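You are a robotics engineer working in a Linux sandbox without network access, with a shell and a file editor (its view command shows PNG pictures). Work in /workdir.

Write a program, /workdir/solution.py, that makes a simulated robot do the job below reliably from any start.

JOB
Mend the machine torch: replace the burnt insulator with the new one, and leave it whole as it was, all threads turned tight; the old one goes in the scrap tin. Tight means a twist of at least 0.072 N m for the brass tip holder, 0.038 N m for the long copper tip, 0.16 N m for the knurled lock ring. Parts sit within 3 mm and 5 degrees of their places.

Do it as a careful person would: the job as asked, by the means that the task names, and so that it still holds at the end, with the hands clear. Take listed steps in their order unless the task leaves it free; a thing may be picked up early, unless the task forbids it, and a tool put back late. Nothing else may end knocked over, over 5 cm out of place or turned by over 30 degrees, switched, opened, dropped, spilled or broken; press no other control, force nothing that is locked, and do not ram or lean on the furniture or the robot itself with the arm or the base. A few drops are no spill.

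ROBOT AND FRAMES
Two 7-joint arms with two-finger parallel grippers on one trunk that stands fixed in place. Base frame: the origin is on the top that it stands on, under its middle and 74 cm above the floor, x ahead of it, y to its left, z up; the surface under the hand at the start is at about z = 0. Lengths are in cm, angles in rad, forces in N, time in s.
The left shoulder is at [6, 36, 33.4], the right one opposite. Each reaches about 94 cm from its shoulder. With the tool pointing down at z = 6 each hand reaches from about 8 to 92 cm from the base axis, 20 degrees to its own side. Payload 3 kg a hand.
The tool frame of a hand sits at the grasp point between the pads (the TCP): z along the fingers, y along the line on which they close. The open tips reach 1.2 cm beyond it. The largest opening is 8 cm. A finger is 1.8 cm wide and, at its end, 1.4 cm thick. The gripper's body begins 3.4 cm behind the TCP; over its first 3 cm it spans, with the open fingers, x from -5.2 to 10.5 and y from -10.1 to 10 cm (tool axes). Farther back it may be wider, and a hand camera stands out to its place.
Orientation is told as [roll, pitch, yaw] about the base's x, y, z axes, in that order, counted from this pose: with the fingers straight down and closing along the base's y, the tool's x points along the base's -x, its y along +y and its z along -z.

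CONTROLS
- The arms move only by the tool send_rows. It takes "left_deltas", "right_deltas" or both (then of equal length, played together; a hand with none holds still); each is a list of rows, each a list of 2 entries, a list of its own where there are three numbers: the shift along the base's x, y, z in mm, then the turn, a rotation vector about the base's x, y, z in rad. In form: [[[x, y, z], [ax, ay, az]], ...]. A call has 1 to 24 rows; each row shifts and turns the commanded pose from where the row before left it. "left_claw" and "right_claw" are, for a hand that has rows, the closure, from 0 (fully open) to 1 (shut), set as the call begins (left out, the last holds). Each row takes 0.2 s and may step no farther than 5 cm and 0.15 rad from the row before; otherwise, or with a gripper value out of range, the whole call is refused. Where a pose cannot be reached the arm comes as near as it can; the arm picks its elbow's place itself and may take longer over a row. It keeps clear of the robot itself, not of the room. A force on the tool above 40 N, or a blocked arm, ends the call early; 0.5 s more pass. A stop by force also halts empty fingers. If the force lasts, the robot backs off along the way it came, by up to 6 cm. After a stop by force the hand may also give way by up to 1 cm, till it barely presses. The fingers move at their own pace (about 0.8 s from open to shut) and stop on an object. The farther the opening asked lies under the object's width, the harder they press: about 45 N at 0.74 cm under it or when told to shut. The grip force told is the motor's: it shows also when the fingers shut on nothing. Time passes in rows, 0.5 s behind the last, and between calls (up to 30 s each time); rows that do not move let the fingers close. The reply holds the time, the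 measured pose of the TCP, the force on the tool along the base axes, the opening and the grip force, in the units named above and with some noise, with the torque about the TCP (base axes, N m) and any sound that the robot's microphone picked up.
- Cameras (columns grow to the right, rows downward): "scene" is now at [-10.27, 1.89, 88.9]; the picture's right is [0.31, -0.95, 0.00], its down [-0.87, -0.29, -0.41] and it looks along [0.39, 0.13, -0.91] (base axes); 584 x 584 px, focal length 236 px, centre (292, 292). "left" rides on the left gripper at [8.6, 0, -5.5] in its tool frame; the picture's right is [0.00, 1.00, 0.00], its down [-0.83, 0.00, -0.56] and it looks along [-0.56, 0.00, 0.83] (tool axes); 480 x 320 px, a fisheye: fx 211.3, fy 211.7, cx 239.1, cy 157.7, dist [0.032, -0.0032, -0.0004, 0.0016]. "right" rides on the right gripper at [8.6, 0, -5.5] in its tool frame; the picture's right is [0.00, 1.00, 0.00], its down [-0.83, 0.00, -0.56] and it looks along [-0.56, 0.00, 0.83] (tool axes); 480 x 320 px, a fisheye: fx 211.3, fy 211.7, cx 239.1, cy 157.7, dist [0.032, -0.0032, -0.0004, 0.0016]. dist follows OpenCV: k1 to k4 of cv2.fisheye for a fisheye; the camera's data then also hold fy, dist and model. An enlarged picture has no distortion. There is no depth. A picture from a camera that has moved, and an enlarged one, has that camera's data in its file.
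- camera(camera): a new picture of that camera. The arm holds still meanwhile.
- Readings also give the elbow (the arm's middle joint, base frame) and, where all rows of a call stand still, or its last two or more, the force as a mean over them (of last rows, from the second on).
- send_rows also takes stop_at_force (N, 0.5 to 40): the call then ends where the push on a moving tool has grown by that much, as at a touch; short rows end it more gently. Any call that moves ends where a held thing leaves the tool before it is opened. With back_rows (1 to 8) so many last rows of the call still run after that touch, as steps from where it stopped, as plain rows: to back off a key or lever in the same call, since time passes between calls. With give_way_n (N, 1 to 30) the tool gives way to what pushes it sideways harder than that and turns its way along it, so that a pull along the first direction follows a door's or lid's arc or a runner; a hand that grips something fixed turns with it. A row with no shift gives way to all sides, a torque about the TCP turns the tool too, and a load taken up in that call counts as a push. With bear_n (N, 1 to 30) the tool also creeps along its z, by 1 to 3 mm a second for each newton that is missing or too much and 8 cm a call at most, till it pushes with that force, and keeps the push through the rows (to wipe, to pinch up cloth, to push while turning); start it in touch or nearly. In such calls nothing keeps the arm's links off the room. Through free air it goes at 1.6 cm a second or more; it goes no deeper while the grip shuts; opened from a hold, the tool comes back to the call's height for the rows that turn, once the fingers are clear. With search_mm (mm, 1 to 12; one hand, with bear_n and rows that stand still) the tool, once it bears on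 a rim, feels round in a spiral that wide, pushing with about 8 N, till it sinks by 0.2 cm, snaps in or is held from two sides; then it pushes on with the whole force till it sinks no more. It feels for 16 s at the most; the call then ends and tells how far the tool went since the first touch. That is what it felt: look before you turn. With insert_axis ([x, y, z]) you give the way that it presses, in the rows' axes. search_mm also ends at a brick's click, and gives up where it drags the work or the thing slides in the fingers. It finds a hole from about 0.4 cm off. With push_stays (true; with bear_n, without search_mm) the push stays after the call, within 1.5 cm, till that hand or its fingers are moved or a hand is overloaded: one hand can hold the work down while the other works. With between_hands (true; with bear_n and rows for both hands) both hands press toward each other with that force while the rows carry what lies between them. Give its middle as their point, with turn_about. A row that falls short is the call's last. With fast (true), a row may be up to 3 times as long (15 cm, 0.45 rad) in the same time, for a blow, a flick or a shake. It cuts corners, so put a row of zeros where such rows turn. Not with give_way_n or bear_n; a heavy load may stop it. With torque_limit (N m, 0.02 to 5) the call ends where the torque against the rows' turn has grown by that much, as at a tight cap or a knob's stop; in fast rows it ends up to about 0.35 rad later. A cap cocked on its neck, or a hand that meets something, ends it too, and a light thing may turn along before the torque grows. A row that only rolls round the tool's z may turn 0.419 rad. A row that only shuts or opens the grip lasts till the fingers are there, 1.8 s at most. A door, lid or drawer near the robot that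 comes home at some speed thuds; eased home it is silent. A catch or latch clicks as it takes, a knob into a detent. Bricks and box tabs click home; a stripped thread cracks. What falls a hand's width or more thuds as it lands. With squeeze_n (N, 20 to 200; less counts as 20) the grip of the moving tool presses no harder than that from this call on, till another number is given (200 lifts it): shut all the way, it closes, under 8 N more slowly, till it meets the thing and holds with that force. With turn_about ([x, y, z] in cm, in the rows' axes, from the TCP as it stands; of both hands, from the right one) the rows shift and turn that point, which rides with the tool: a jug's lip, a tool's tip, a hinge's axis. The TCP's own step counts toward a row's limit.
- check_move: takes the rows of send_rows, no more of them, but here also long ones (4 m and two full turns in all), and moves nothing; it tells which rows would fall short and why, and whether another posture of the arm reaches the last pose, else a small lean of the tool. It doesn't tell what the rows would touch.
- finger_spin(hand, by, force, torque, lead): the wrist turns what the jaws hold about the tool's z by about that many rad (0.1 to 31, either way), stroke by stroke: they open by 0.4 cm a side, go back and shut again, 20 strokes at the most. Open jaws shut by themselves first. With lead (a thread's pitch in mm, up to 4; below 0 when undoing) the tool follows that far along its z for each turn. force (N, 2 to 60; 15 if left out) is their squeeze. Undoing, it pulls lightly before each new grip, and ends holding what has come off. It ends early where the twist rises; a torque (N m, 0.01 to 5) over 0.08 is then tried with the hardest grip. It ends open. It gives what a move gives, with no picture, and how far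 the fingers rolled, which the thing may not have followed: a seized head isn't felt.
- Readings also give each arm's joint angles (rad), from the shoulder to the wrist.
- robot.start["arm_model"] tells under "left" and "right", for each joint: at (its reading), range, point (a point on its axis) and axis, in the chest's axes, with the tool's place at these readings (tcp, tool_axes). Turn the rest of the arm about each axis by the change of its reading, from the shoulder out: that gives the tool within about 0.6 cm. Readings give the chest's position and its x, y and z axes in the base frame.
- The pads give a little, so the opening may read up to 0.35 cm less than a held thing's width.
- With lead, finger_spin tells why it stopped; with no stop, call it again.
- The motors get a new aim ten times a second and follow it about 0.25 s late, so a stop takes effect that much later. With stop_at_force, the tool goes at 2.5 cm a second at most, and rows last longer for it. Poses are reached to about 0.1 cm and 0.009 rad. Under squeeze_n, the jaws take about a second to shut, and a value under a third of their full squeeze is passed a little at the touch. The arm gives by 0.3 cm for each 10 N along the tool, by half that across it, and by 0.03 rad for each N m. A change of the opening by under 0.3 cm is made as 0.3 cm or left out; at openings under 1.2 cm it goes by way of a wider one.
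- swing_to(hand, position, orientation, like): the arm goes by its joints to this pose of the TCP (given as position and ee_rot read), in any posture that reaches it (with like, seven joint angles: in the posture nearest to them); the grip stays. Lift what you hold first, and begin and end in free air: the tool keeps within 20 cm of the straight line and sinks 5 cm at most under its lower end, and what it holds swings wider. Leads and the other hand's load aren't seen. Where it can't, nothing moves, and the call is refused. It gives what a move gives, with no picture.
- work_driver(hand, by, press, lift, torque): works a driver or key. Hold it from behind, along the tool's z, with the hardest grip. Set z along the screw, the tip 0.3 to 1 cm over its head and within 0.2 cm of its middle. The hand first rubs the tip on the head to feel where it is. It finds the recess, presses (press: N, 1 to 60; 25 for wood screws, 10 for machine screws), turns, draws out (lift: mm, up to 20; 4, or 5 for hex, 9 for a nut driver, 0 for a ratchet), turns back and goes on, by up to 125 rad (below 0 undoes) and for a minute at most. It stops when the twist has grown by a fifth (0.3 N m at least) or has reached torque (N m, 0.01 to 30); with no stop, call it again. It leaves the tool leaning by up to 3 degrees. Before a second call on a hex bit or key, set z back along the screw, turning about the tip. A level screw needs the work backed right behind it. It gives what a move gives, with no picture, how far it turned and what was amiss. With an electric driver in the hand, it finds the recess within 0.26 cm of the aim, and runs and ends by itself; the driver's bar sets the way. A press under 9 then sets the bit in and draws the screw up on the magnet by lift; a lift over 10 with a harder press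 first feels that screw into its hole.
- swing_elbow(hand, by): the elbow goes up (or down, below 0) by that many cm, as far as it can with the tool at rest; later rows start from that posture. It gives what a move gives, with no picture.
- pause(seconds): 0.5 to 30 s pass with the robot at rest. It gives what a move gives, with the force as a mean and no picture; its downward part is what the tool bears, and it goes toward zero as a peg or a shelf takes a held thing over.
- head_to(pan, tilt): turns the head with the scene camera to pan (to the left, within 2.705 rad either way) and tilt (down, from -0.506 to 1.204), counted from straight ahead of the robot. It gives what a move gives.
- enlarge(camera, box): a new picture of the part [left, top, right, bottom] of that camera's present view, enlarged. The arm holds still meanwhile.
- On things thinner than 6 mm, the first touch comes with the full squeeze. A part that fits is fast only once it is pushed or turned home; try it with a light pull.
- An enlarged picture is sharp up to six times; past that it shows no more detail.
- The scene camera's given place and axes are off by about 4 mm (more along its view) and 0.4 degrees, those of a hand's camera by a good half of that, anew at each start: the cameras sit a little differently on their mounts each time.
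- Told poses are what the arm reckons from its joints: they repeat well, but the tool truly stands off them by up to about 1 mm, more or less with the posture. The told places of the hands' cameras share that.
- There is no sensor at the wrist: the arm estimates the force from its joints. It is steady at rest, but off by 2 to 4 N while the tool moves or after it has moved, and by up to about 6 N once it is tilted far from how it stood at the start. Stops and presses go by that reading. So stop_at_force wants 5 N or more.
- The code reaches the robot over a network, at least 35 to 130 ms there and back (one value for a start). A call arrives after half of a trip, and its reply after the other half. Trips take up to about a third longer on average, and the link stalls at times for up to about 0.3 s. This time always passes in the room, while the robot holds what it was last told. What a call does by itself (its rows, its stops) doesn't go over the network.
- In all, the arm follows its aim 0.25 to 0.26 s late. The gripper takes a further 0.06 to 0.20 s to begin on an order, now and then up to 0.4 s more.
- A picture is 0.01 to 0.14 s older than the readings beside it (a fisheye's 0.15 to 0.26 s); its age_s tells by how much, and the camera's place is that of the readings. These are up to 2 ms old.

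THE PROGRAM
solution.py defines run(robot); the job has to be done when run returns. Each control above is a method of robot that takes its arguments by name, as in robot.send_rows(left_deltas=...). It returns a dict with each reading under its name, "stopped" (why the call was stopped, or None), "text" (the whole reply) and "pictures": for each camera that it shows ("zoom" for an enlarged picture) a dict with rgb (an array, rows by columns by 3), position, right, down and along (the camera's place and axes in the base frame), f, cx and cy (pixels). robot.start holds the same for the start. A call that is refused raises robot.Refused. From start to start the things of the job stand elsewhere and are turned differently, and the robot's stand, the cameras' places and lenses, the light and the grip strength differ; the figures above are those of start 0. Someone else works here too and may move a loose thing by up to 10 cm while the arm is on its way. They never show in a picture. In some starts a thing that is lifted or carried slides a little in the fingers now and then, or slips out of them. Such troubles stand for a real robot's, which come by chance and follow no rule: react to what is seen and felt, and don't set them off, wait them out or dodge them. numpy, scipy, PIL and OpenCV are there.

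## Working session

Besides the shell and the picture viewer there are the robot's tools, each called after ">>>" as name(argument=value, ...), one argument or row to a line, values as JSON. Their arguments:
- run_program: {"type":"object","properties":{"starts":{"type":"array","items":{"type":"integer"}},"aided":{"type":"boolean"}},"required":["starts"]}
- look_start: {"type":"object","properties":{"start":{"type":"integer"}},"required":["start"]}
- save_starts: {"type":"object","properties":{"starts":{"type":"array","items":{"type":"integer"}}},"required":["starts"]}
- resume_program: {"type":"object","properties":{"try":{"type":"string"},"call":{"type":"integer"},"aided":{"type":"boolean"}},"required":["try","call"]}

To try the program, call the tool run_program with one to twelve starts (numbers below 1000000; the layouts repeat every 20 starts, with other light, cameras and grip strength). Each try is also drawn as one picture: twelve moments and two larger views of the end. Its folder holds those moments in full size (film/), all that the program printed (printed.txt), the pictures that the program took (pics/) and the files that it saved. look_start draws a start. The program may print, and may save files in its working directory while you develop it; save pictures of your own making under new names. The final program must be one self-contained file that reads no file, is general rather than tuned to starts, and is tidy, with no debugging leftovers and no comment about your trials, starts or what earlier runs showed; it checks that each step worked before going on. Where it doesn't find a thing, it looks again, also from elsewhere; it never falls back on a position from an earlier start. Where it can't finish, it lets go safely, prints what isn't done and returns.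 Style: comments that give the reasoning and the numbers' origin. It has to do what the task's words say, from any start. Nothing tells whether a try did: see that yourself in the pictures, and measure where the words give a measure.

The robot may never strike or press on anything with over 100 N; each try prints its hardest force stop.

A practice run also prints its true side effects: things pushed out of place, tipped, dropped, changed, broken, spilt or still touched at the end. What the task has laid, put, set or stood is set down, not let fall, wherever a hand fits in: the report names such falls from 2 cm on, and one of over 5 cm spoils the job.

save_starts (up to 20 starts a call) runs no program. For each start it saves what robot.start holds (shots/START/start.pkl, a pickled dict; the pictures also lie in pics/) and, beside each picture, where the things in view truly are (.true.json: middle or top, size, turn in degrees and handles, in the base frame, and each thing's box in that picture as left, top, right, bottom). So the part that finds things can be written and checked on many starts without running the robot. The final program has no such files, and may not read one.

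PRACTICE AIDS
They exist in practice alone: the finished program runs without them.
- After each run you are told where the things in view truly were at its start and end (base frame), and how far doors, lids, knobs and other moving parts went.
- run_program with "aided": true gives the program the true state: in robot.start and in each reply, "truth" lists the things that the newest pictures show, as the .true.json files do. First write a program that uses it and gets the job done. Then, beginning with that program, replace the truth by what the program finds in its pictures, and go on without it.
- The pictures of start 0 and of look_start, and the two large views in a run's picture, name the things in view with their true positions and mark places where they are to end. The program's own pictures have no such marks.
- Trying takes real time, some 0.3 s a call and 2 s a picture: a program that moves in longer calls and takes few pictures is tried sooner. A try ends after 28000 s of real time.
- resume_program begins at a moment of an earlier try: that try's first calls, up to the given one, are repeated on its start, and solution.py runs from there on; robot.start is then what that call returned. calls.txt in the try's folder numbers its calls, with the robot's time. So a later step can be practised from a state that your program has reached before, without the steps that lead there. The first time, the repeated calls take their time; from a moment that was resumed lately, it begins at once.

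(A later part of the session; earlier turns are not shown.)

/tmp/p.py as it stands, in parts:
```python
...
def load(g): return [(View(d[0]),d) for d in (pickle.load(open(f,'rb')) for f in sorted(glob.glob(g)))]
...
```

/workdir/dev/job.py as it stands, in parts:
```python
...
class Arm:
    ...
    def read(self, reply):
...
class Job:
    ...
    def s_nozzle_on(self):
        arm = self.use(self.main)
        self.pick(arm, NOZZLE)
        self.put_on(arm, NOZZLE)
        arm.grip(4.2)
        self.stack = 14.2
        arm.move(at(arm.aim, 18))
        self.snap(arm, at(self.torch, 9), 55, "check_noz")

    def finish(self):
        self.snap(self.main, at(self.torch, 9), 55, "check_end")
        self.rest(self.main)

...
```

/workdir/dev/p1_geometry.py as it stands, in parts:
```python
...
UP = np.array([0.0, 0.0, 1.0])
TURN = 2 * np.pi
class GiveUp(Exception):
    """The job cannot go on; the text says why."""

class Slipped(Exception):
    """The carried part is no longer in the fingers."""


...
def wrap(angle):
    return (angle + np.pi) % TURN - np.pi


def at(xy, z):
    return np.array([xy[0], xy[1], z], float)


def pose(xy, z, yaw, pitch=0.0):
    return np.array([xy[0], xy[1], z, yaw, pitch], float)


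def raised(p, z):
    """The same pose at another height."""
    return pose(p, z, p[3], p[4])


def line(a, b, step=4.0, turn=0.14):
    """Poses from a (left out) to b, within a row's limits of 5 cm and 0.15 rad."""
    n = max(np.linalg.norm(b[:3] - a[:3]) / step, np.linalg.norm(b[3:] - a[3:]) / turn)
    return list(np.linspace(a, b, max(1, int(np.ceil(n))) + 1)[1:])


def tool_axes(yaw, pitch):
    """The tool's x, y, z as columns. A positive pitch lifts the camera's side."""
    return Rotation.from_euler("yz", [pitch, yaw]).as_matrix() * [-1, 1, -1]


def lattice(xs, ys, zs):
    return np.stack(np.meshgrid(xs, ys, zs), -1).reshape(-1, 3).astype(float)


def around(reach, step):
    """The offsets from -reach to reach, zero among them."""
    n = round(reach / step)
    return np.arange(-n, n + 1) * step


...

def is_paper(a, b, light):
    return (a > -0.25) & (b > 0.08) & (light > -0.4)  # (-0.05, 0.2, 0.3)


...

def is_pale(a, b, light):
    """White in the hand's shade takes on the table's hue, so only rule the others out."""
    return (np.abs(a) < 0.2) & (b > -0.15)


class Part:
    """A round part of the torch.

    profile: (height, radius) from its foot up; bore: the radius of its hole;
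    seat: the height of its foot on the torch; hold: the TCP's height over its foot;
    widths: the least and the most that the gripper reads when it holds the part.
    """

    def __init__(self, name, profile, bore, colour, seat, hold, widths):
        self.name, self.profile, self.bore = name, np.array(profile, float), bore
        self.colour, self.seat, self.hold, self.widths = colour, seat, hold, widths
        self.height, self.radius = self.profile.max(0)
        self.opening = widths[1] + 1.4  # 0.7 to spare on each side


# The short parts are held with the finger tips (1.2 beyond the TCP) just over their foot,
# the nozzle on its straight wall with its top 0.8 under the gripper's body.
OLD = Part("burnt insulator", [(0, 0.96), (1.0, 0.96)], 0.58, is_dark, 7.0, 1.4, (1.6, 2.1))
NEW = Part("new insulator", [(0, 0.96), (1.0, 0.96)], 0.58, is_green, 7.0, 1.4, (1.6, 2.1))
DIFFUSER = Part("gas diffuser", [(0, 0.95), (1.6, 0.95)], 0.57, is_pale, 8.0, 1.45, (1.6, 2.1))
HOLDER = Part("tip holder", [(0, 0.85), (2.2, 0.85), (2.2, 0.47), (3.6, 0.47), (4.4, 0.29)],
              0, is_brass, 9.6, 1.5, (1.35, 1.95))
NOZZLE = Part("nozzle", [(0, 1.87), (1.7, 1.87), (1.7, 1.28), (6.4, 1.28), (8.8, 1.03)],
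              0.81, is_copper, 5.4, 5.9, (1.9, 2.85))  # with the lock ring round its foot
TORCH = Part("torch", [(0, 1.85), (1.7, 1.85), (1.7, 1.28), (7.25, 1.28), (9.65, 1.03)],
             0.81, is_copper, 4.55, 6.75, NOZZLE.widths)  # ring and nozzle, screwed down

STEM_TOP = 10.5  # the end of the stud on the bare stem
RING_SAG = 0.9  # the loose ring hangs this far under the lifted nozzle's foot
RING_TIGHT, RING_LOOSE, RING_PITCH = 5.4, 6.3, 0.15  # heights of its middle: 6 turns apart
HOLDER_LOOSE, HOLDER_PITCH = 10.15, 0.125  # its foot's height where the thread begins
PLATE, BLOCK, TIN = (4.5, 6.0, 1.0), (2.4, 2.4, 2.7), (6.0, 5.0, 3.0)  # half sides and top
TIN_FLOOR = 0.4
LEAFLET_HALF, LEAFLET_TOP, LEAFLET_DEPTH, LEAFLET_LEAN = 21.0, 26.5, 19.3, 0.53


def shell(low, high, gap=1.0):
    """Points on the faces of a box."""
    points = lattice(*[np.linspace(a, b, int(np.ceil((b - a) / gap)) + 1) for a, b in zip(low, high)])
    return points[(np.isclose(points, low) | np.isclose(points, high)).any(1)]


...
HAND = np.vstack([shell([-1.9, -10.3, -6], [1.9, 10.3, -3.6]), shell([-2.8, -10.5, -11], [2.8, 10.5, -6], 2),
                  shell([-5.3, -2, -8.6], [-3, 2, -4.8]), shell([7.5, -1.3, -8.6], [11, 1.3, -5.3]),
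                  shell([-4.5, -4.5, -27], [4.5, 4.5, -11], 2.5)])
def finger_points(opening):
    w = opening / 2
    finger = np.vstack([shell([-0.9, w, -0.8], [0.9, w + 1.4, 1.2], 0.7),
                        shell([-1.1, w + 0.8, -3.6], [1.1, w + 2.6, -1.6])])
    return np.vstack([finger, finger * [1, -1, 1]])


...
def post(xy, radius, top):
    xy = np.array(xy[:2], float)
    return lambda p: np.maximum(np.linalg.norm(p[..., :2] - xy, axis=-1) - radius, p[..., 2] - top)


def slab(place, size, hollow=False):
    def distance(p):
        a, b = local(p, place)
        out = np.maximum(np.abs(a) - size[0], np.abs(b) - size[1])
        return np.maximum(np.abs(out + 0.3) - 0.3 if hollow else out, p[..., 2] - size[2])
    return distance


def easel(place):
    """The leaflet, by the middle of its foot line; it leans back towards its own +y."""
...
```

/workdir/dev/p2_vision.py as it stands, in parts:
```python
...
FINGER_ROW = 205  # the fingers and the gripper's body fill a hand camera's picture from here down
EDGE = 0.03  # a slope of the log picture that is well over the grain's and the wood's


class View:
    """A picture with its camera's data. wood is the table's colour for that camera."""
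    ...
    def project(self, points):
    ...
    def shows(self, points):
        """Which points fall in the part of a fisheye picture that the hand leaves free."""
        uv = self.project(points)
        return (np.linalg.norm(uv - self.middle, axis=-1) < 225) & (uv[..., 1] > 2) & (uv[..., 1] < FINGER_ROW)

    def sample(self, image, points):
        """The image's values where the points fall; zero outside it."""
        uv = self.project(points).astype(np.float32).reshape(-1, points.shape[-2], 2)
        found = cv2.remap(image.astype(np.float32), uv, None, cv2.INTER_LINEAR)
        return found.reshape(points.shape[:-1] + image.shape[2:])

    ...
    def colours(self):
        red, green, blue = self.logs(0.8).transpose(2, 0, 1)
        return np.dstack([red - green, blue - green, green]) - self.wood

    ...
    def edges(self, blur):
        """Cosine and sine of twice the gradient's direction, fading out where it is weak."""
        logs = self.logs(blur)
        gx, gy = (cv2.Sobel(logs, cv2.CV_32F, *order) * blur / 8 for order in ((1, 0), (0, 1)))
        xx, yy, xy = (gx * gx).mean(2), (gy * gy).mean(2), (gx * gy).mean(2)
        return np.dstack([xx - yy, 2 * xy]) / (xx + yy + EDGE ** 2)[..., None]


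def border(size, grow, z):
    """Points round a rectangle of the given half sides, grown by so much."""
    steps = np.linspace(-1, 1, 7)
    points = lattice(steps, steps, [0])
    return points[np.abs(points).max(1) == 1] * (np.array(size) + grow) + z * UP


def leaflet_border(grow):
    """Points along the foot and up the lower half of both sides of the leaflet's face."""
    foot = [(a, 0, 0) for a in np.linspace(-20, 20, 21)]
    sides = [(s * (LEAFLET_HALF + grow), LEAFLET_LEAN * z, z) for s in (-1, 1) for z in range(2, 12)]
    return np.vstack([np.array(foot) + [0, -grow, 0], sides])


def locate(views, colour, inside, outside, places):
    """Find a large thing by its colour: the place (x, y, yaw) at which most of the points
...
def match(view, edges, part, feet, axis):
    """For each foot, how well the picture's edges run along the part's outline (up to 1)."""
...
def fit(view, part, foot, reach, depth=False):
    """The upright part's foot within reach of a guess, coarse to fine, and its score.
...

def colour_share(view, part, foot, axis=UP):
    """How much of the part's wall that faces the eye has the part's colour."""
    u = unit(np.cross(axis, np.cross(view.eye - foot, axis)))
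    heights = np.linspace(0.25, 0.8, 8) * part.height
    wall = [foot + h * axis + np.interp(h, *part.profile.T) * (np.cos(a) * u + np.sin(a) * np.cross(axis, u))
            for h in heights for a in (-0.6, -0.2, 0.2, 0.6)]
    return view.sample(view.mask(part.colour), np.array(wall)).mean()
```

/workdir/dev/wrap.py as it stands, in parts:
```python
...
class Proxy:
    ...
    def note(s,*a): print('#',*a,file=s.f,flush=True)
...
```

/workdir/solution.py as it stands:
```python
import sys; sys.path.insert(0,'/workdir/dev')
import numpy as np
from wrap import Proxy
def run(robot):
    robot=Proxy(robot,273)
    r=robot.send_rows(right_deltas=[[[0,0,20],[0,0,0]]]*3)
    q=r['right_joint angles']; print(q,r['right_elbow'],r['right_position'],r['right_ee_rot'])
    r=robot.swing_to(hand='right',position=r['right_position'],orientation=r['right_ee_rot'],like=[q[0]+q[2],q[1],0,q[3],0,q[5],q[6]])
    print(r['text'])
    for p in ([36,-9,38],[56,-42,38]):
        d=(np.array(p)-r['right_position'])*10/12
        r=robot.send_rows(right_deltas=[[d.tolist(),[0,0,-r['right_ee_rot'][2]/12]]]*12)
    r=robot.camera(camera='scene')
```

View /tmp/m.png

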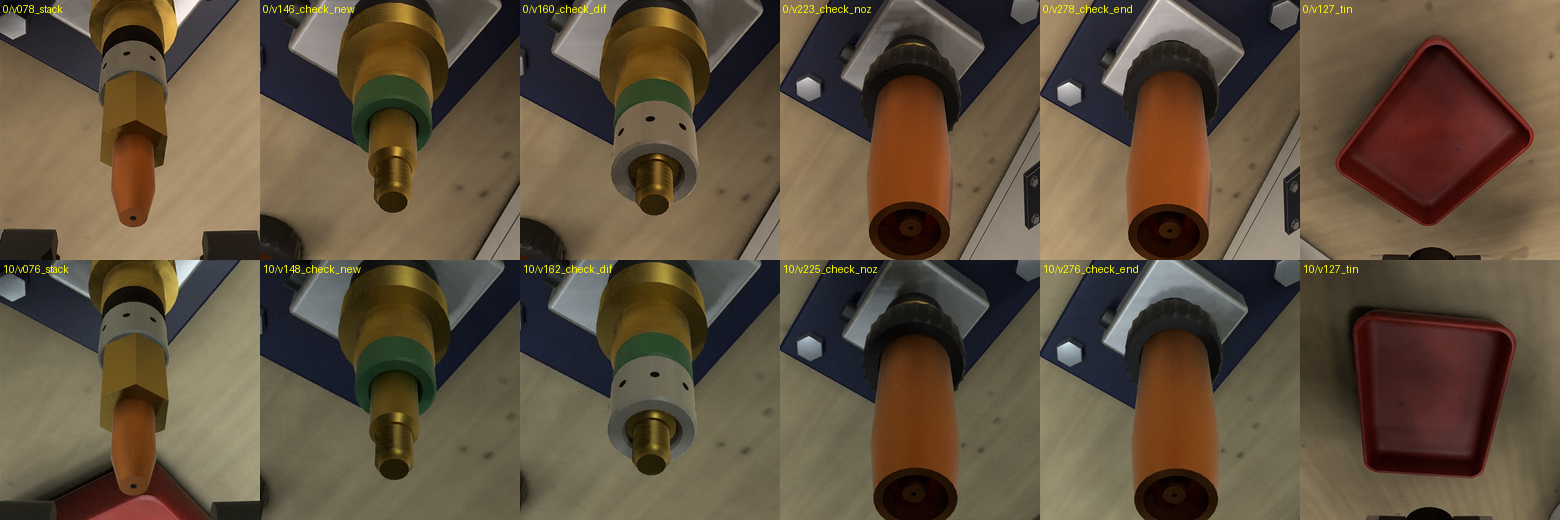

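```bash
cd /workdir && cat > /tmp/l.py <<'E'
exec(open('/workdir/dev/p1_geometry.py').read()); exec(open('/workdir/dev/p2_vision.py').read())
import pickle,glob,time
RING=Part("ring",[(0,1.87),(1.7,1.87)],1.28,None,4.55,0,(0,0))
def level(v,part,T):
    feet=at(T,part.seat)+lattice(around(.06,.06),around(.06,.06),np.arange(-1,3,.03))
    s=match(v,v.edges(1.5),part,feet,UP); return f"{feet[s.argmax(),2]:.2f}/{s.max():.2f}"
for run in sorted(glob.glob('runs/019_start*'),key=lambda s:int(s.split('start')[1])):
    D=[pickle.load(open(f,'rb')) for f in sorted(glob.glob(run+'/*_cal.pkl'))]
    T=at(D[0][4]['noz']['centre'],TORCH.seat); A=[];b=[]
    for d in (D[1],D[3]):
        f,s=fit(View(d[0],0,0),TORCH,T,1.5,True)
        A.append(np.c_[np.eye(3)[:,:2],-d[2]]); b.append(f-TORCH.seat*UP)
    e=np.linalg.lstsq(np.vstack(A),np.hstack(b),rcond=None)[0][2:]
    out=run[-2:]
    for tag,parts in (('stack',[HOLDER]),('check_new',[NEW,DIFFUSER]),('check_dif',[DIFFUSER]),('check_noz',[NOZZLE,RING]),('check_end',[NOZZLE,RING])):
        for f in glob.glob(run+f'/*_{tag}.pkl'):
            d=pickle.load(open(f,'rb')); v=View(d[0],d[2]@e,0)
            out+=f' | {tag[-3:]} '+' '.join(level(v,p,T) for p in parts)
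    print(out)
E
python /tmp/l.py
```

```text
t0 | ack 9.53/0.65 | new 6.93/0.55 7.09/0.33 | dif 8.05/0.57 | noz 5.48/0.77 5.65/0.54 | end 5.57/0.72 5.02/0.53
t2 | ack 9.62/0.60 | new 7.05/0.49 7.15/0.33 | dif 7.93/0.52 | noz 5.54/0.73 5.68/0.49 | end 5.51/0.73 4.75/0.52
t3 | ack 9.56/0.66 | new 7.17/0.57 7.06/0.37 | dif 7.99/0.57 | noz 5.30/0.73 5.26/0.49 | end 5.63/0.70 4.57/0.51
t4 | ack 9.62/0.62 | new 6.99/0.52 7.12/0.33 | dif 8.08/0.53 | noz 5.36/0.71 5.68/0.52 | end 5.51/0.65 5.05/0.51
t5
t6 | ack 9.56/0.58 | new 6.75/0.58 7.03/0.31 | dif 7.90/0.63 | noz 5.27/0.80 5.44/0.50 | end 5.48/0.77 4.66/0.51
t7 | ack 9.47/0.67
t8 | ack 9.47/0.70 | new 6.72/0.57 7.00/0.14 | dif 8.02/0.47 | noz 5.42/0.69 5.71/0.53 | end 5.42/0.70 4.93/0.55
t9 | ack 9.50/0.64 | new 7.08/0.51 7.12/0.31 | dif 7.96/0.55 | noz 5.33/0.78 5.44/0.52 | end 5.33/0.72 4.84/0.54
10 | ack 9.65/0.55 | new 6.96/0.55 7.00/0.30 | dif 7.90/0.56 | noz 5.51/0.70 5.83/0.49 | end 5.45/0.68 4.96/0.52
11 | ack 9.56/0.62 | new 7.05/0.58 7.21/0.28 | dif 7.87/0.51 | noz 5.30/0.76 5.56/0.50 | end 5.48/0.68 4.81/0.52
12 | ack 9.59/0.69 | new 6.78/0.61 7.00/0.27 | dif 7.96/0.61 | noz 5.42/0.74 5.50/0.48 | end 5.51/0.65 4.69/0.51
```

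```bash
cd /workdir && python - <<'E'
s=open('dev/p1_geometry.py').read()
s=s.replace('''class Slipped(Exception):
    """The carried part is no longer in the fingers."""''','''class Lost(Exception):
    """The part is not where it should be, be that the fingers, the table or the torch."""''')
s=s.replace('''def is_paper(a, b, light):
    return (a > -0.25) & (b > 0.08) & (light > -0.4)  # (-0.05, 0.2, 0.3)''','''def is_white(a, b, light):
    return (a > -0.25) & (b > 0.08) & (light > -0.4)  # (-0.08, 0.16, 0.3)''')
a=s.index('def is_pale'); b=s.index('def shell(')
s=s[:a]+'''class Part:
    """A round part of the torch.

    profile: (height, radius) from its foot up; bore: the radius of its hole;
    seat: the height of its foot when it is set on the torch; hold: the TCP's height over
    its foot; widths: the least and the most that the gripper reads when it holds the part;
    sag: how much lower than its foot's due place something of it may hang.
    """

    def __init__(self, name, profile, bore, seat, colour=None, hold=0.0, widths=(0, 0), sag=0.0):
        self.name, self.profile, self.bore, self.seat = name, np.array(profile, float), bore, seat
        self.colour, self.hold, self.widths = colour, hold, widths
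        self.height, self.radius = self.profile.max(0)
        self.hang = hold + sag
        self.opening = widths[1] + 1.4  # 0.7 to spare on each side


# The short parts are held with the finger tips (1.2 beyond the TCP) just over their foot.
OLD = Part("burnt insulator", [(0, 0.96), (1.0, 0.96)], 0.58, 7.0, is_dark, 1.4, (1.6, 2.1), 0.5)
NEW = Part("new insulator", [(0, 0.96), (1.0, 0.96)], 0.58, 7.0, is_green, 1.4, (1.6, 2.1), 0.5)
DIFFUSER = Part("gas diffuser", [(0, 0.95), (1.6, 0.95)], 0.57, 8.0, is_white, 1.45, (1.6, 2.1), 1.0)
HOLDER = Part("tip holder", [(0, 0.85), (2.2, 0.85), (2.2, 0.47), (3.6, 0.47), (4.4, 0.29)],
              0, 10.15, is_brass, 1.5, (1.35, 1.95), 1.5)
# The nozzle has the loose lock ring round its foot. It is held on its straight wall with its
# top 0.8 under the gripper's body; the ring sags by 0.9, and it can slide by 4 and still hang on.
NOZZLE = Part("nozzle", [(0, 1.87), (1.7, 1.87), (1.7, 1.28), (6.4, 1.28), (8.8, 1.03)],
              0.81, 5.4, is_copper, 5.9, (2.0, 2.85), 4.9)
# Two outlines that are only looked at: the ring alone, and ring and nozzle screwed down.
RING = Part("lock ring", [(0, 1.87), (1.7, 1.87)], 1.28, 4.55)
TORCH = Part("torch", [(0, 1.85), (1.7, 1.85), (1.7, 1.28), (7.25, 1.28), (9.65, 1.03)], 0.81, 4.55)


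class Thread:
    """A screwed part and the strokes that turn it.

    tight, loose: the height of the grip when the part is home and when it is just off;
    slant: the hand's pitch; rolls: the ends of a stroke, as yaws from the arm's heading.
    """

    def __init__(self, part, tight, loose, lead, slant, opening, rolls):
        self.part, self.tight, self.loose, self.lead = part, tight, loose, lead
        self.slant, self.opening, self.rolls = slant, opening, rolls
        self.turns = (loose - tight) / lead

    def grip(self, axis, yaw, z):
        """A slanted hand stays 0.3 back, which keeps its body 0.5 clear of the nozzle."""
        back = 0.3 * tool_axes(yaw, self.slant)[:, 2] * (self.slant > 0)
        return np.r_[at(axis, z) - back, yaw, self.slant]

    def sweep(self, axis, yaws, z, rise=0.0):
        """Poses round the axis from the first yaw (left out) to the second."""
        n = max(1, int(np.ceil(abs(yaws[1] - yaws[0]) / 0.145)))
        return [self.grip(axis, *p) for p in np.linspace([yaws[0], z], [yaws[1], z + rise], n + 1)[1:]]


# The fingers are too short to reach the ring from above, past the nozzle. Slanted by 50 degrees
# the hand has the nozzle's top between its body and its camera, and can sweep a third of a turn.
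RING_THREAD = Thread(RING, 5.4, 6.3, 0.15, np.radians(50), 4.9, (0.4, 2.5))
HOLDER_THREAD = Thread(HOLDER, 11.1, 11.65, 0.125, 0.0, 2.9, (-1.25, 2.94))

STEM_TOP = 10.5  # the end of the stud on the bare stem
TIP_GRIP = 13.25  # here the pads are on the tip alone, 0.25 over the holder
PLATE, BLOCK, TIN = (4.5, 6.0, 1.0), (2.4, 2.4, 2.7), (6.0, 5.0, 3.0)  # half sides and top
TIN_FLOOR = 0.4
LEAFLET_HALF, LEAFLET_TOP, LEAFLET_DEPTH, LEAFLET_LEAN = 21.0, 26.5, 19.3, 0.53


'''+s[b:]
open('dev/p1_geometry.py','w').write(s)

s=open('dev/p2_vision.py').read()
s=s[:s.index('def colour_share')]+'''def level(view, part, axis):
    """The height of the part's foot on the torch's axis, and its score."""
    feet = at(axis, part.seat) + lattice(around(0.06, 0.06), around(0.06, 0.06), np.arange(-1, 3, 0.03))
    scores = match(view, view.edges(1.5), part, feet, UP)
    return feet[scores.argmax(), 2], scores.max()


def spots(view, part, points):
    """The points, best first, where a patch of the part's colour stands out from its ground."""
    mask = view.mask(part.colour).astype(np.float32)
    # From the overview's height a part is some 5 pixels in radius.
    patches = cv2.GaussianBlur(mask, (0, 0), 2.5) - cv2.GaussianBlur(mask, (0, 0), 8)
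    scores = view.sample(patches, points) * view.shows(points)
    while scores.max() > 0.08:
        best = points[scores.argmax()]
        scores[np.linalg.norm(points - best, axis=1) < 3] = 0
        yield best
'''
s=s.replace('''EDGE = 0.03  # a slope of the log picture that is well over the grain's and the wood's
''','''EDGE = 0.03  # a slope of the log picture that is well over the grain's and the wood's
SEEN = 0.28  # an outline scores 0.45 and more on its part, 0.16 at the most on bare wood
LOCATED = 0.45  # a border scores 0.6 and more on its thing
''')
open('dev/p2_vision.py','w').write(s)
E
cat > dev/p3_arm.py <<'E'

# ---------------------------------------------------------------- one arm

class Arm:
    """One arm with its gripper and camera. aim is the commanded pose, which rows count from."""

    def __init__(self, robot, side):
        self.robot, self.side = robot, side
        self.sign = 1 if side == "left" else -1
        model = robot.start["arm_model"][side]
        self.base = np.array(model["point"][0][:2])
        self.wrist = np.sort(self.sign * np.array(model["range"][6]))
        self.opening, self.load = 8.0, None
        self.offset = 0.0  # of the load's axis from the TCP, along the tool's x
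        self.eye_error, self.wood, self.mount = np.zeros(3), 0.0, None
        self.read(robot.start)
        self.adopt()

    def read(self, reply):
        self.pos = np.array(reply[self.side + "_position"])
        self.axes = Rotation.from_euler("xyz", reply[self.side + "_ee_rot"]).as_matrix() * [-1, 1, -1]
        self.width, self.joints = reply[self.side + "_width"], reply[self.side + "_joint angles"]
        self.reply = reply

    def adopt(self, near=None):
        """Take the measured pose as the aim, as the robot does after a stop.

        The yaw counts on past half a turn, as the wrist joint does; near tells which turn.
        """
        if near is None:
            near = self.heading(self.pos) + self.sign * self.joints[6]
        yaw = near + wrap(np.arctan2(-self.axes[0, 1], self.axes[1, 1]) - near)
        self.aim = np.r_[self.pos, yaw, np.arctan2(self.axes[2, 0], -self.axes[2, 2])]
        self.aim_axes = self.axes

    def heading(self, xy):
        return np.arctan2(xy[1] - self.base[1], xy[0] - self.base[0])

    def reach(self, points):
        return np.linalg.norm(points[..., :2] - self.base, axis=-1)

    def rows(self, poses):
        """Rows through the poses, rounded as the robot rounds them, and where they lead."""
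        pos, axes, rows = self.aim[:3], self.aim_axes, []
        for p in poses:
            shift = np.round((p[:3] - pos) * 10, 1)
            turn = np.round(Rotation.from_matrix(tool_axes(*p[3:]) @ axes.T).as_rotvec(), 3)
            turn *= np.abs(turn).max() > 0.0015  # a resting row stays one
            pos, axes = pos + shift / 10, Rotation.from_rotvec(turn).as_matrix() @ axes
            rows.append([shift.tolist(), turn.tolist()])
        return rows, pos, axes

    def can(self, stops):
        """Whether the arm can follow straight lines through the stops."""
        poses = [p for a, b in zip([self.aim, *stops], stops) for p in line(a, b, 99, 2.0)]
        reply = self.robot.check_move(**{self.side + "_deltas": self.rows(poses)[0]})
        return "fall short" not in reply["text"]

    def play(self, poses, opening=None, **options):
        """Go through the poses, a row each. False if the arm stopped or fell short."""
        if opening is not None:
            self.opening = opening
        for k in range(0, len(poses), 24):
            batch = poses[k:k + 24]
            rows, pos, axes = self.rows(batch)
            order = {self.side + "_deltas": rows, self.side + "_claw": 1 - self.opening / 8}
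            self.read(self.robot.send_rows(**order, **options))
            arrived = not self.reply["stopped"] and "out of reach" not in self.reply["text"]
            if arrived:
                self.aim, self.aim_axes = np.r_[pos, batch[-1][3:]], axes
            else:
                self.adopt(min(batch, key=self.distance)[3])
            if self.load and (not self.holds(self.load) or "left the tool" in self.reply["text"]):
                raise Lost
            if not arrived:
                return False
        return True

    def distance(self, p):
        """How far the hand is from a pose; a radian moves the hand's ends by 10 cm."""
        turn = Rotation.from_matrix(tool_axes(*p[3:]) @ self.axes.T).magnitude()
        return np.linalg.norm(p[:3] - self.pos) + 10 * turn

    def go(self, *stops, step=4.0):
        """Go by straight lines; a resting row at each stop keeps the arm from cutting the corner."""
        poses = [p for a, b in zip([self.aim, *stops], stops) if np.abs(b - a).max() > 0.01
                 for p in line(a, b, step) + [b]]
        if not self.play(poses):
            why = self.reply["stopped"] or "out of reach"
            raise GiveUp(f"the {self.side} arm did not get to {stops[-1][:3].round()}: {why}")

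    def rise(self, z, step=4.0):
        self.go(raised(self.aim, max(z, self.aim[2])), step=step)

    def centre(self, goal):
        """Joint friction leaves the hand up to 0.1 off: aim past the goal by what is missing."""
        self.go(goal)
        for _ in range(2):
            miss = goal[:2] - self.pos[:2]
            if np.linalg.norm(miss) > 0.04:
                self.go(self.aim + np.r_[miss, 0, 0, 0])

    def lower(self, z, force, opening=None):
        """Go down to z or until the push has grown by force. Returns what is left of the way.

        The force reading jumps by up to 4 N as the arm sets off, so one early stop proves nothing.
        """
        goal = raised(self.aim, z)
        for _ in range(2):
            self.play([self.aim, *line(self.aim, goal, 0.4), goal], opening, stop_at_force=force)
            if self.pos[2] - z < 0.6:
                break
        return self.pos[2] - z

    def shut(self, squeeze=22):
        """Grip; 22 N hold a part against some 18 N along the fingers, and then let it slide."""
        self.play([self.aim], 0.0, squeeze_n=squeeze)

    def open(self, opening):
        self.load = None
        self.play([self.aim], opening)

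    def holds(self, part):
        return part.widths[0] < self.width < part.widths[1]

    def twisted(self):
        """With the upper arm upright, joints 1 and 3 share an axis and drift apart as the hand
        rolls. The elbow would then swing out sideways, towards the wall, on the next long way."""
        return abs(self.joints[2] - self.joints[0]) > 1.3

    def untwist(self):
        q = self.joints
        self.read(self.robot.swing_to(hand=self.side, position=self.pos.tolist(),
                                      orientation=list(self.reply[self.side + "_ee_rot"]),
                                      like=[q[0] + q[2], q[1], 0.0, q[3], 0.0, q[5], q[6]]))
        self.adopt()

    def view(self, picture):
        return View(picture, self.axes @ self.eye_error, self.wood)

    def look(self):
        picture = self.robot.camera(camera=self.side)["pictures"][self.side]
        if self.mount is None:
            self.mount = self.view(picture)  # the same camera, in tool axes
            self.mount.eye, self.mount.axes = (self.mount.eye - self.pos) @ self.axes, self.mount.axes @ self.axes
        view = self.view(picture)
        if np.isscalar(self.wood):
            # The middle of the picture looks at the table's working area, which is mostly bare.
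            table = lattice(np.arange(14, 38), np.arange(-20, 20), [0])
            self.wood = view.wood = np.median(view.sample(view.colours(), table[view.shows(table)]), 0)
        return view

    def zoom(self, part, foot, margin):
        """An enlarged picture that takes in the part and a margin round it."""
        r = part.radius + margin
        box = foot + lattice([-r, r], [-r, r], [0, part.height])
        pixels = self.mount.project((box - self.pos) @ self.axes)
        low, high, size = pixels.min(0), pixels.max(0), self.mount.rgb.shape[1::-1]
        half = np.clip((high - low).max() / 2, 40, 110)  # under 80 pixels it shows no more
        middle = np.clip((low + high) / 2, half, np.array(size) - half)
        box = [int(v) for v in np.r_[middle - half, middle + half]]
        return self.view(self.robot.enlarge(camera=self.side, box=box)["pictures"]["zoom"])
E
cat > dev/p4_job.py <<'E'

# ---------------------------------------------------------------- the job

TRIES = 6
HOVER = 2.3  # the TCP's height over a part for a look at it: the finger tips are 1.1 clear
NEAR, FAR = 31.0, 75.0  # from its base, an arm reaches the table upright between these


class Job:
    def __init__(self, robot):
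        self.robot = robot
        self.arms = Arm(robot, "left"), Arm(robot, "right")
        self.main = self.helper = self.active = None
        self.torch = self.plate = self.leaflet = self.tin = None
        self.on_torch = {OLD, DIFFUSER, HOLDER, NOZZLE}
        self.places = {}  # the foot of each part that is off the torch
        self.levels = {}  # how high each screwed part stood before it was undone
        # The robot's own mast with its foot and bracket, and the arms' bases.
        self.body = [post([0, 0], 5, 9), slab(np.zeros(3), (7.5, 3, 12)), post([-1, 0], 3, 99),
                     *[post(arm.base - [3, 0], 11, 40) for arm in self.arms]]

    # ---- room to move

    @property
    def stack(self):
        """The height of the torch's top as it is now."""
        return max([STEM_TOP] + [part.seat + part.height for part in self.on_torch])

    def things(self, but=None):
        """The obstacles on the table; none before the survey, whose poses are over them all."""
        if self.leaflet is None:
            return []
        found = [easel(self.leaflet), slab(self.tin, TIN, hollow=True)]
        found += [post(foot, part.radius, foot[2] + part.height)
                  for part, foot in self.places.items() if part is not but]
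        if but is not TORCH:
            found += [slab(self.plate, PLATE), slab(self.plate, BLOCK), post(self.torch, RING.radius, self.stack)]
        return found

    def room(self, p, things, opening, load=None):
        """How far the hand and its load are, at that pose, from the nearest of the things."""
        points = [HAND, finger_points(opening)]
        if load:
            points.append(shell([-load.radius] * 2 + [0], [load.radius] * 2 + [load.hang]))
        points = p[:3] + np.vstack(points) @ tool_axes(*p[3:]).T
        return min([distance(points).min() for distance in things], default=99)

    def floor(self, points):
        """The height at which a part would stand at each point."""
        heights = np.zeros(points.shape[:-1])
        for place, size, z in ((self.tin, TIN, TIN_FLOOR), (self.plate, PLATE, PLATE[2]),
                               (self.plate, BLOCK, BLOCK[2])):
            heights[slab(place, size)(points * [1, 1, 0]) < 0] = z
        return heights

    def route(self, arm, goal, then=()):
        """The stops of the lowest way to the goal that keeps 1.5 clear and that the arm can
        follow, also on through the poses of then. None if there is no such way.

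        Nothing on the table overhangs, so straight up and down is always free. An empty hand
        stays over 11, which clears the tallest loose part even if that has been moved.
        """
        things, opening = self.things(), max(arm.opening, arm.width)

        def way(style, height):
            a, b = raised(arm.aim, max(arm.aim[2], height)), raised(goal, max(goal[2], height))
            middle = (a + b) / 2
            return {"straight": [a, b], "turn first": [a, np.r_[a[:3], b[3:]], b],
                    "turn last": [a, np.r_[b[:3], a[3:]], b],
                    "mid table": [a, np.r_[28, 0, middle[2:]], b]}[style]

        def clear(stops):
            return all(self.room(p, things, opening, arm.load) > 1.5
                       for a, b in zip(stops, stops[1:]) for p in line(a, b, 2.0, 0.2))

        styles = ["straight", "turn first", "turn last", "mid table"]
        for height in np.arange(11, 42, 2.0):
            for style in [s for s in styles if clear(way(s, height))]:
                stops = way(style, height) + [goal]
                if arm.can(stops + list(then)):
                    return stops
                styles.remove(style)
        return None

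    def use(self, arm):
        """Only one arm at a time is over the work."""
        if self.active not in (None, arm):
            self.rest(self.active)
        self.active = arm

    def travel(self, arm, goal):
        self.use(arm)
        if arm.twisted():
            arm.rise(self.stack + 6 + (arm.load.hang if arm.load else 0))  # a swing may sink by 5
            arm.untwist()
        stops = self.route(arm, goal)
        if stops is None:
            raise GiveUp(f"the {arm.side} arm has no free way to {goal[:3].round()}")
        arm.go(*stops, step=3.0 if arm.load else 4.0)

    def rest(self, arm):
        """Out ahead of its own base, where the elbow stands over the shoulder."""
        self.travel(arm, pose(arm.base + [48, 6 * arm.sign], 38, 0.0))

    def over_torch(self, arm, roll=0.0):
        self.travel(arm, pose(self.torch, self.stack + 3, arm.heading(self.torch) + roll))

    def grip_yaws(self, arm, part, foot, twice=False):
        """The yaw at which the arm can grip the part at that foot, or two a quarter turn apart
        with room to roll from one to the other. Empty if there is none."""
        if not NEAR < arm.reach(foot) < FAR:
            return []
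        self.use(arm)
        span = 12 * twice
        yaws = arm.heading(foot) + np.arange(arm.wrist[0] + 0.3, arm.wrist[1] - 0.3, np.pi / 24)
        grips = [pose(foot, foot[2] + part.hold, yaw) for yaw in yaws]
        things = self.things(but=part) + self.body
        room = np.array([self.room(p, things, part.opening) for p in grips])
        room = np.lib.stride_tricks.sliding_window_view(room, span + 1).min(1)
        # Room counts up to 2.5; beyond that the yaw nearest to the wrist's middle wins.
        scores = np.where(room > 0.4, np.minimum(room, 2.5), -np.inf)
        scores -= 0.25 * np.abs(yaws[:len(room)] + span * np.pi / 48 - arm.heading(foot))
        while scores.max() > -np.inf:
            k = scores.argmax()
            chosen = grips[k:k + span + 1:12]
            if self.route(arm, raised(chosen[0], foot[2] + part.height + HOVER), chosen):
                return [p[3] for p in chosen]
            scores[max(k - 4, 0):k + 5] = -np.inf
        return []

    # ---- finding things

    def overview(self, arm):
        """Pictures from high over the table: two looking ahead, then one looking back."""
        for x, y, yaw in ((24, 2, 0.0), (24, -14, 0.0), (24, 0, -3.6)):
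            self.travel(arm, pose([x, y * arm.sign], 36, yaw * arm.sign))
            yield arm.look()

    def find_tin(self, views, places):
        tin, score = locate(views, is_red, border(TIN, -0.8, TIN[2]), border(TIN, 1.2, TIN[2] / 2), places)
        if score > LOCATED:
            self.tin = tin
        return score > LOCATED

    def table_places(self, leaflet):
        """Places and turns for a large thing, in front of the leaflet with its printed pictures."""
        places = lattice(np.arange(10, 60, 1.5), np.arange(-42, 43, 1.5), np.arange(8) * np.pi / 8)
        return places[easel(leaflet)(places * [1, 1, 0]) > 3]

    def find_furnishings(self, views):
        """The leaflet, the torch's plate and the tin; False unless the views show all three."""
        facing_us = lattice(np.arange(28, 66, 1.5), np.arange(-40, 41, 2), around(0.7, 0.07) - np.pi / 2)
        leaflet, score = locate(views, is_white, leaflet_border(-0.9), leaflet_border(0.9), facing_us)
        places = self.table_places(leaflet)
        plate, plate_score = locate(views, is_blue, border(PLATE, -0.7, PLATE[2]),
                                    border(PLATE, 1.0, PLATE[2] / 2), places)
        if min(score, plate_score) < LOCATED or not self.find_tin(views, places):
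            return False
        self.leaflet, self.plate, self.torch = leaflet, plate, plate[:2].copy()
        return True

    def survey(self):
        left, right = self.arms
        self.rest(left)
        for arm in (right, left):
            views = []
            for view in self.overview(arm):
                views.append(view)
                if len(views) > 1 and self.find_furnishings(views):
                    break
            if self.leaflet is not None:
                break
        else:
            raise GiveUp("the torch, the tin and the leaflet are not all to be seen")
        if not self.search(NEW):
            raise GiveUp("the new insulator is nowhere to be seen")
        # The slanted hand needs room in front of its own base, so the farther arm works the
        # torch. The left one is preferred by 6: it has no wall beside its elbow.
        self.helper, self.main = sorted(self.arms, key=lambda a: a.reach(self.torch) + 6 * (a is left))
        for arm in (self.helper, self.main):
            self.calibrate(arm)
        self.feel_axis()

    def calibrate(self, arm):
        """Find the torch's axis and how far the camera sits from its told place.

        That error turns with the hand and the torch does not, so two opposite views part them.
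        """
        if arm.mount is None:
            next(self.overview(arm))
        for rolls in ((1.5, -1.6), (-0.3, -3.1)):
            terms, feet, scores = [], [], []
            for roll in rolls:
                self.over_torch(arm, roll * arm.sign)
                guess = at(self.torch, TORCH.seat)
                foot, score = fit(arm.zoom(TORCH, guess, 1.0), TORCH, guess, 1.8, depth=True)
                terms.append(np.c_[np.eye(3, 2), -arm.axes])
                feet.append(foot - TORCH.seat * UP)
                scores.append(score)
            solution = np.linalg.lstsq(np.vstack(terms), np.hstack(feet), rcond=None)[0]
            if min(scores) > SEEN / 1.5:  # the dark ring on the dark neck gives few edges
                self.torch, arm.eye_error = solution[:2], arm.eye_error + solution[2:]
                self.plate[:2] = self.torch
                return
        raise GiveUp(f"the {arm.side} camera does not make out the torch")

    def feel_axis(self):
        """Gripping the fixed torch pulls the hand onto its axis along the line of closing;
        two grips a quarter turn apart give the axis to some 0.02 in the arm's own reckoning."""
        arm = self.main
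        self.over_torch(arm, arm.sign * np.pi / 4)
        arm.lower(self.stack - 2.9, 12, NOZZLE.opening)  # as deep as the fingers' length allows
        for roll in (0, -arm.sign * np.pi / 2):
            arm.go(pose(self.torch, arm.aim[2], arm.aim[3] + roll))
            arm.shut()
            if not 1.0 < arm.width < NOZZLE.widths[1]:
                raise GiveUp("the fingers do not find the torch where it was seen")
            closing = arm.axes[:2, 1]
            self.torch = self.torch + closing * (closing @ (arm.pos[:2] - self.torch))
            arm.open(NOZZLE.opening)
        arm.rise(self.stack + 3)

    def search(self, part):
        """Look all over the table for the part, with one hand's camera and then the other's."""
        points = lattice(np.arange(0, 66, 0.4), np.arange(-50, 50, 0.4), [0])
        taken = [easel(self.leaflet), post(self.torch, 0.5, 99), *self.body]
        taken += [post(foot, other.radius, 99) for other, foot in self.places.items()]
        points = points[np.min([distance(points) for distance in taken], 0) > 0.5]
        points[:, 2] = self.floor(points) + part.height / 2
        for arm in sorted(self.arms, key=lambda a: a is not self.active):
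            for view in self.overview(arm):
                for _, spot in zip(range(4), spots(view, part, points)):
                    guess = spot - part.height / 2 * UP
                    foot, score = fit(arm.zoom(part, guess, 2.0), part, guess, 1.6)
                    if score > SEEN:
                        self.places[part] = foot
                        return True
        return False

    def level(self, part):
        """How high the part's foot is on the torch; None if it is not seen there."""
        self.over_torch(self.main)
        z, score = level(self.main.zoom(part, at(self.torch, part.seat), 1.0), part, self.torch)
        return z if score > SEEN else None

    # ---- taking and putting

    def pick(self, arm, part, yaws):
        """Take the part off the table. A grip centres it along the line of closing only, so
        for the stem it is gripped a second time, a quarter turn on."""
        foot = self.places[part]
        self.travel(arm, pose(foot, foot[2] + part.height + HOVER, yaws[0]))
        foot, score = fit(arm.zoom(part, foot, 1.2), part, foot, 1.5)
        if score < SEEN:
            raise Lost
        arm.go(pose(foot, arm.aim[2], yaws[0]))
        if arm.lower(foot[2] + part.hold, 8, part.opening) > 0.6:
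            raise Lost
        arm.shut()
        centre = arm.pos
        for yaw in yaws[1:] * arm.holds(part):
            arm.open(part.opening)
            arm.go(pose(centre, foot[2] + part.hold, yaw))
            arm.shut()
        if not arm.holds(part):
            raise Lost
        del self.places[part]
        arm.load, arm.offset = part, (centre - arm.pos) @ arm.axes[:, 0]
        arm.rise(arm.aim[2] + 3, step=1.0)

    def lift_off(self, part):
        """Draw the part off the torch with the main hand, which may already hold it."""
        arm = self.main
        if arm.load is None:
            self.over_torch(arm)
            arm.centre(arm.aim)
            arm.lower(part.seat + part.hold, 10, part.opening)
            arm.shut()
            if not arm.holds(part):
                raise Lost
        self.on_torch.discard(part)
        arm.load, arm.offset = part, 0.0
        arm.rise(self.stack + part.hang + 1.5, step=1.0)

    def set_down(self, arm, foot, yaw):
        part = arm.load
        self.travel(arm, pose(foot, foot[2] + part.hang + 1.0, yaw))
        arm.lower(foot[2] + part.hold - 0.3, 6)
        arm.open(part.opening)
        self.places[part] = foot
        arm.rise(foot[2] + part.height + HOVER)

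    def park(self, arm, next_arm):
        """Stand the arm's load on a free spot of the table that next_arm reaches too."""
        part = arm.load
        points = lattice(np.arange(13, 48), np.arange(-34, 35), [0])
        room = np.min([distance(points) for distance in self.things() + self.body + [slab(self.tin, TIN)]], 0)
        # The hand sweeps a circle of 11 at a height that only the torch and the nozzle reach.
        tall = [self.torch] + [foot for other, foot in self.places.items() if NOZZLE in (other, part)]
        apart = np.array([np.linalg.norm(points[:, :2] - xy[:2], axis=1) for xy in tall])
        scores = np.minimum(room, 7) + np.minimum(apart.min(0), 14) - 0.1 * apart[0]
        for a in self.arms:
            # Well within the reach of the arms that need it, and well off the other's base.
            near, far = (NEAR + 5, FAR - 13) if a in (arm, next_arm) else (NEAR - 4, 99)
            scores += 2 * np.minimum(a.reach(points) - near, 0) + np.minimum(far - a.reach(points), 0)
        for _ in range(10):
            foot = points[scores.argmax()]
            yaws = self.grip_yaws(arm, part, foot, twice=arm is self.main)
            if yaws:
                return self.set_down(arm, foot, np.mean(yaws))
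            scores[np.linalg.norm(points - foot, axis=1) < 4] = -np.inf
        raise GiveUp(f"there is no free spot for the {part.name}")

    def fetch(self, arm, part, twice):
        """End with the part in that arm's hand, wherever it is now. What the arm cannot grip
        where it stands is first moved to a better spot, by whichever arm can."""
        if part in self.on_torch:
            self.lift_off(part)
            if arm is self.main:
                return
            self.park(self.main, arm)
        for _ in range(3):
            foot = self.places[part]
            yaws = self.grip_yaws(arm, part, foot, twice)
            if yaws:
                return self.pick(arm, part, yaws)
            for mover in sorted(self.arms, key=lambda a: a is not arm):
                yaws = self.grip_yaws(mover, part, foot)
                if yaws:
                    self.pick(mover, part, yaws)
                    self.park(mover, arm)
                    break
        raise GiveUp(f"no hand can get at the {part.name}")

    def insist(self, step, part):
        """Repeat a step until it has worked; when its part goes missing, find it again first."""
        for _ in range(TRIES):
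            try:
                if step(part):
                    return
            except Lost:
                arm = self.active
                on_stem = arm.load is part and np.linalg.norm(arm.pos[:2] - self.torch) < 1.5
                arm.open(max(arm.opening, part.opening))
                arm.rise(self.stack + 3)
                self.places.pop(part, None)
                self.on_torch.add(part)  # what slips over the stem mostly falls back onto it
                if not on_stem and self.search(part):
                    self.on_torch.remove(part)
        raise GiveUp(f"the {part.name} could not be brought to its place in {TRIES} tries")

    def take_off(self, part):
        """Step: the part waits on the table, or stays where it has landed."""
        if part in self.on_torch:
            self.lift_off(part)
            self.park(self.main, self.main)
        return True

    def scrap(self, part):
        """Step: lay the part on the tin's floor and see that it lies there."""
        if part in self.places and slab(self.tin, TIN)(self.places[part]) < 0:
            return True
        for arm in (self.main, self.helper):
            if self.grip_yaws(arm, part, at(self.tin, TIN_FLOOR)):
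                break
        else:
            raise GiveUp("no hand can get into the tin")
        self.fetch(arm, part, twice=False)
        for _ in range(3):
            foot = at(self.tin, TIN_FLOOR)
            yaws = self.grip_yaws(arm, part, foot)
            if not yaws:
                break
            self.look_at_tin(arm, yaws[0])
            if np.linalg.norm(self.tin[:2] - foot[:2]) < 1.5:
                self.set_down(arm, at(self.tin, TIN_FLOOR), yaws[0])
                self.look_at_tin(arm, yaws[0])
                foot, score = fit(arm.zoom(part, self.places[part], 2.0), part, self.places[part], 2.0)
                if score < SEEN:
                    raise Lost
                self.places[part] = at(foot, self.floor(foot[None])[0])
                return slab(self.tin, TIN)(foot) < 0
        self.park(arm, arm)
        return False

    def look_at_tin(self, arm, yaw):
        """Find the tin again from just over it, or else from the overview: it is a loose thing."""
        self.travel(arm, pose(self.tin, TIN[2] + 4, yaw))
        nearby = self.tin + lattice(around(3, 1), around(3, 1), around(0.4, 0.2))
        if not self.find_tin([arm.look()], nearby):
            if not any(self.find_tin([view], self.table_places(self.leaflet)) for view in self.overview(arm)):
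                raise GiveUp("the tin is nowhere to be seen")

    def put_on(self, part):
        """Step: lower the part over the stem onto its seat; the holder also takes its thread."""
        arm = self.main
        self.fetch(arm, part, twice=True)
        ends = self.stroke_ends(HOLDER_THREAD)[::-1] if part is HOLDER else [arm.heading(self.torch)]
        over = pose(self.torch - arm.offset * tool_axes(ends[0], 0)[:2, 0], self.stack + part.hang + 1.5, ends[0])
        self.travel(arm, over)
        arm.centre(raised(over, over[2] - 1))
        # A part that meets a rim stops 1.4 or more over its seat; 14 N is less than the grip holds.
        seated = arm.lower(part.seat + part.hold - 0.1, 14) < 1.0
        if seated and part is HOLDER:
            arm.play(HOLDER_THREAD.sweep(self.torch, ends, arm.aim[2], -0.08))
            seated = not self.comes_free()
        if not seated:
            self.lift_off(part)
            self.park(arm, arm)
            self.feel_axis()
            return False
        arm.open(part.opening)
        self.on_torch.add(part)
        if part is HOLDER:
            return True
        arm.rise(self.stack + 3)
        z = self.level(part)
        return z is not None and abs(z - part.seat) < 0.55  # the picture tells it to 0.3

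    # ---- threads

    def stroke_ends(self, thread):
        """The lowest and the highest yaw of the longest stroke that has room."""
        yaws = self.main.heading(self.torch) - self.main.sign * np.linspace(*thread.rolls, 25)
        things = self.things(but=TORCH) + self.body
        free = [self.room(thread.grip(self.torch, yaw, thread.tight), things, thread.opening) > 2 for yaw in yaws]
        runs = np.split(np.arange(25), np.flatnonzero(np.diff(free)) + 1)
        longest = max(runs, key=lambda run: len(run) * free[run[0]])
        if len(longest) < 6 or not free[longest[0]]:
            raise GiveUp(f"there is no room to turn the {thread.part.name}")
        return np.sort(yaws[longest[[0, -1]]])

    def engage(self, thread, z):
        """Come down round the part from above. Returns the ends of a stroke that the arm can make."""
        arm = self.main
        ends = self.stroke_ends(thread)
        entry, far = ends[::-arm.sign]
        self.over_torch(arm)
        over = thread.grip(self.torch, entry, self.stack + 4)
        arm.go(over)
        while not arm.can([thread.grip(self.torch, yaw, z) for yaw in np.linspace(entry, far, 8)]):
            far += arm.sign * 0.2
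            if abs(far - entry) < 0.5:
                raise GiveUp(f"the arm cannot reach round the {thread.part.name}")
        if arm.lower(thread.grip(self.torch, entry, z)[2], 15, thread.opening) > 0.6:
            raise GiveUp(f"something is in the way of the {thread.part.name}")
        return np.sort([entry, far])

    def disengage(self, thread, ends):
        """Leave the ring the way the hand came in."""
        arm = self.main
        entry = ends[::-arm.sign][0]
        arm.open(thread.opening)
        arm.go(*thread.sweep(self.torch, [arm.aim[3], entry], arm.aim[2] - 0.2)[-1:]) if False else None
        self.swing_back(thread, entry, thread.loose)
        arm.rise(self.stack + 4, step=2.5)
        arm.go(pose(self.torch, arm.aim[2], arm.heading(self.torch)))

    def swing_back(self, thread, yaw, z):
        """Open the fingers and sweep round to that yaw."""
        arm = self.main
        if not arm.play([arm.aim] + thread.sweep(self.torch, [arm.aim[3], yaw], z), thread.opening):
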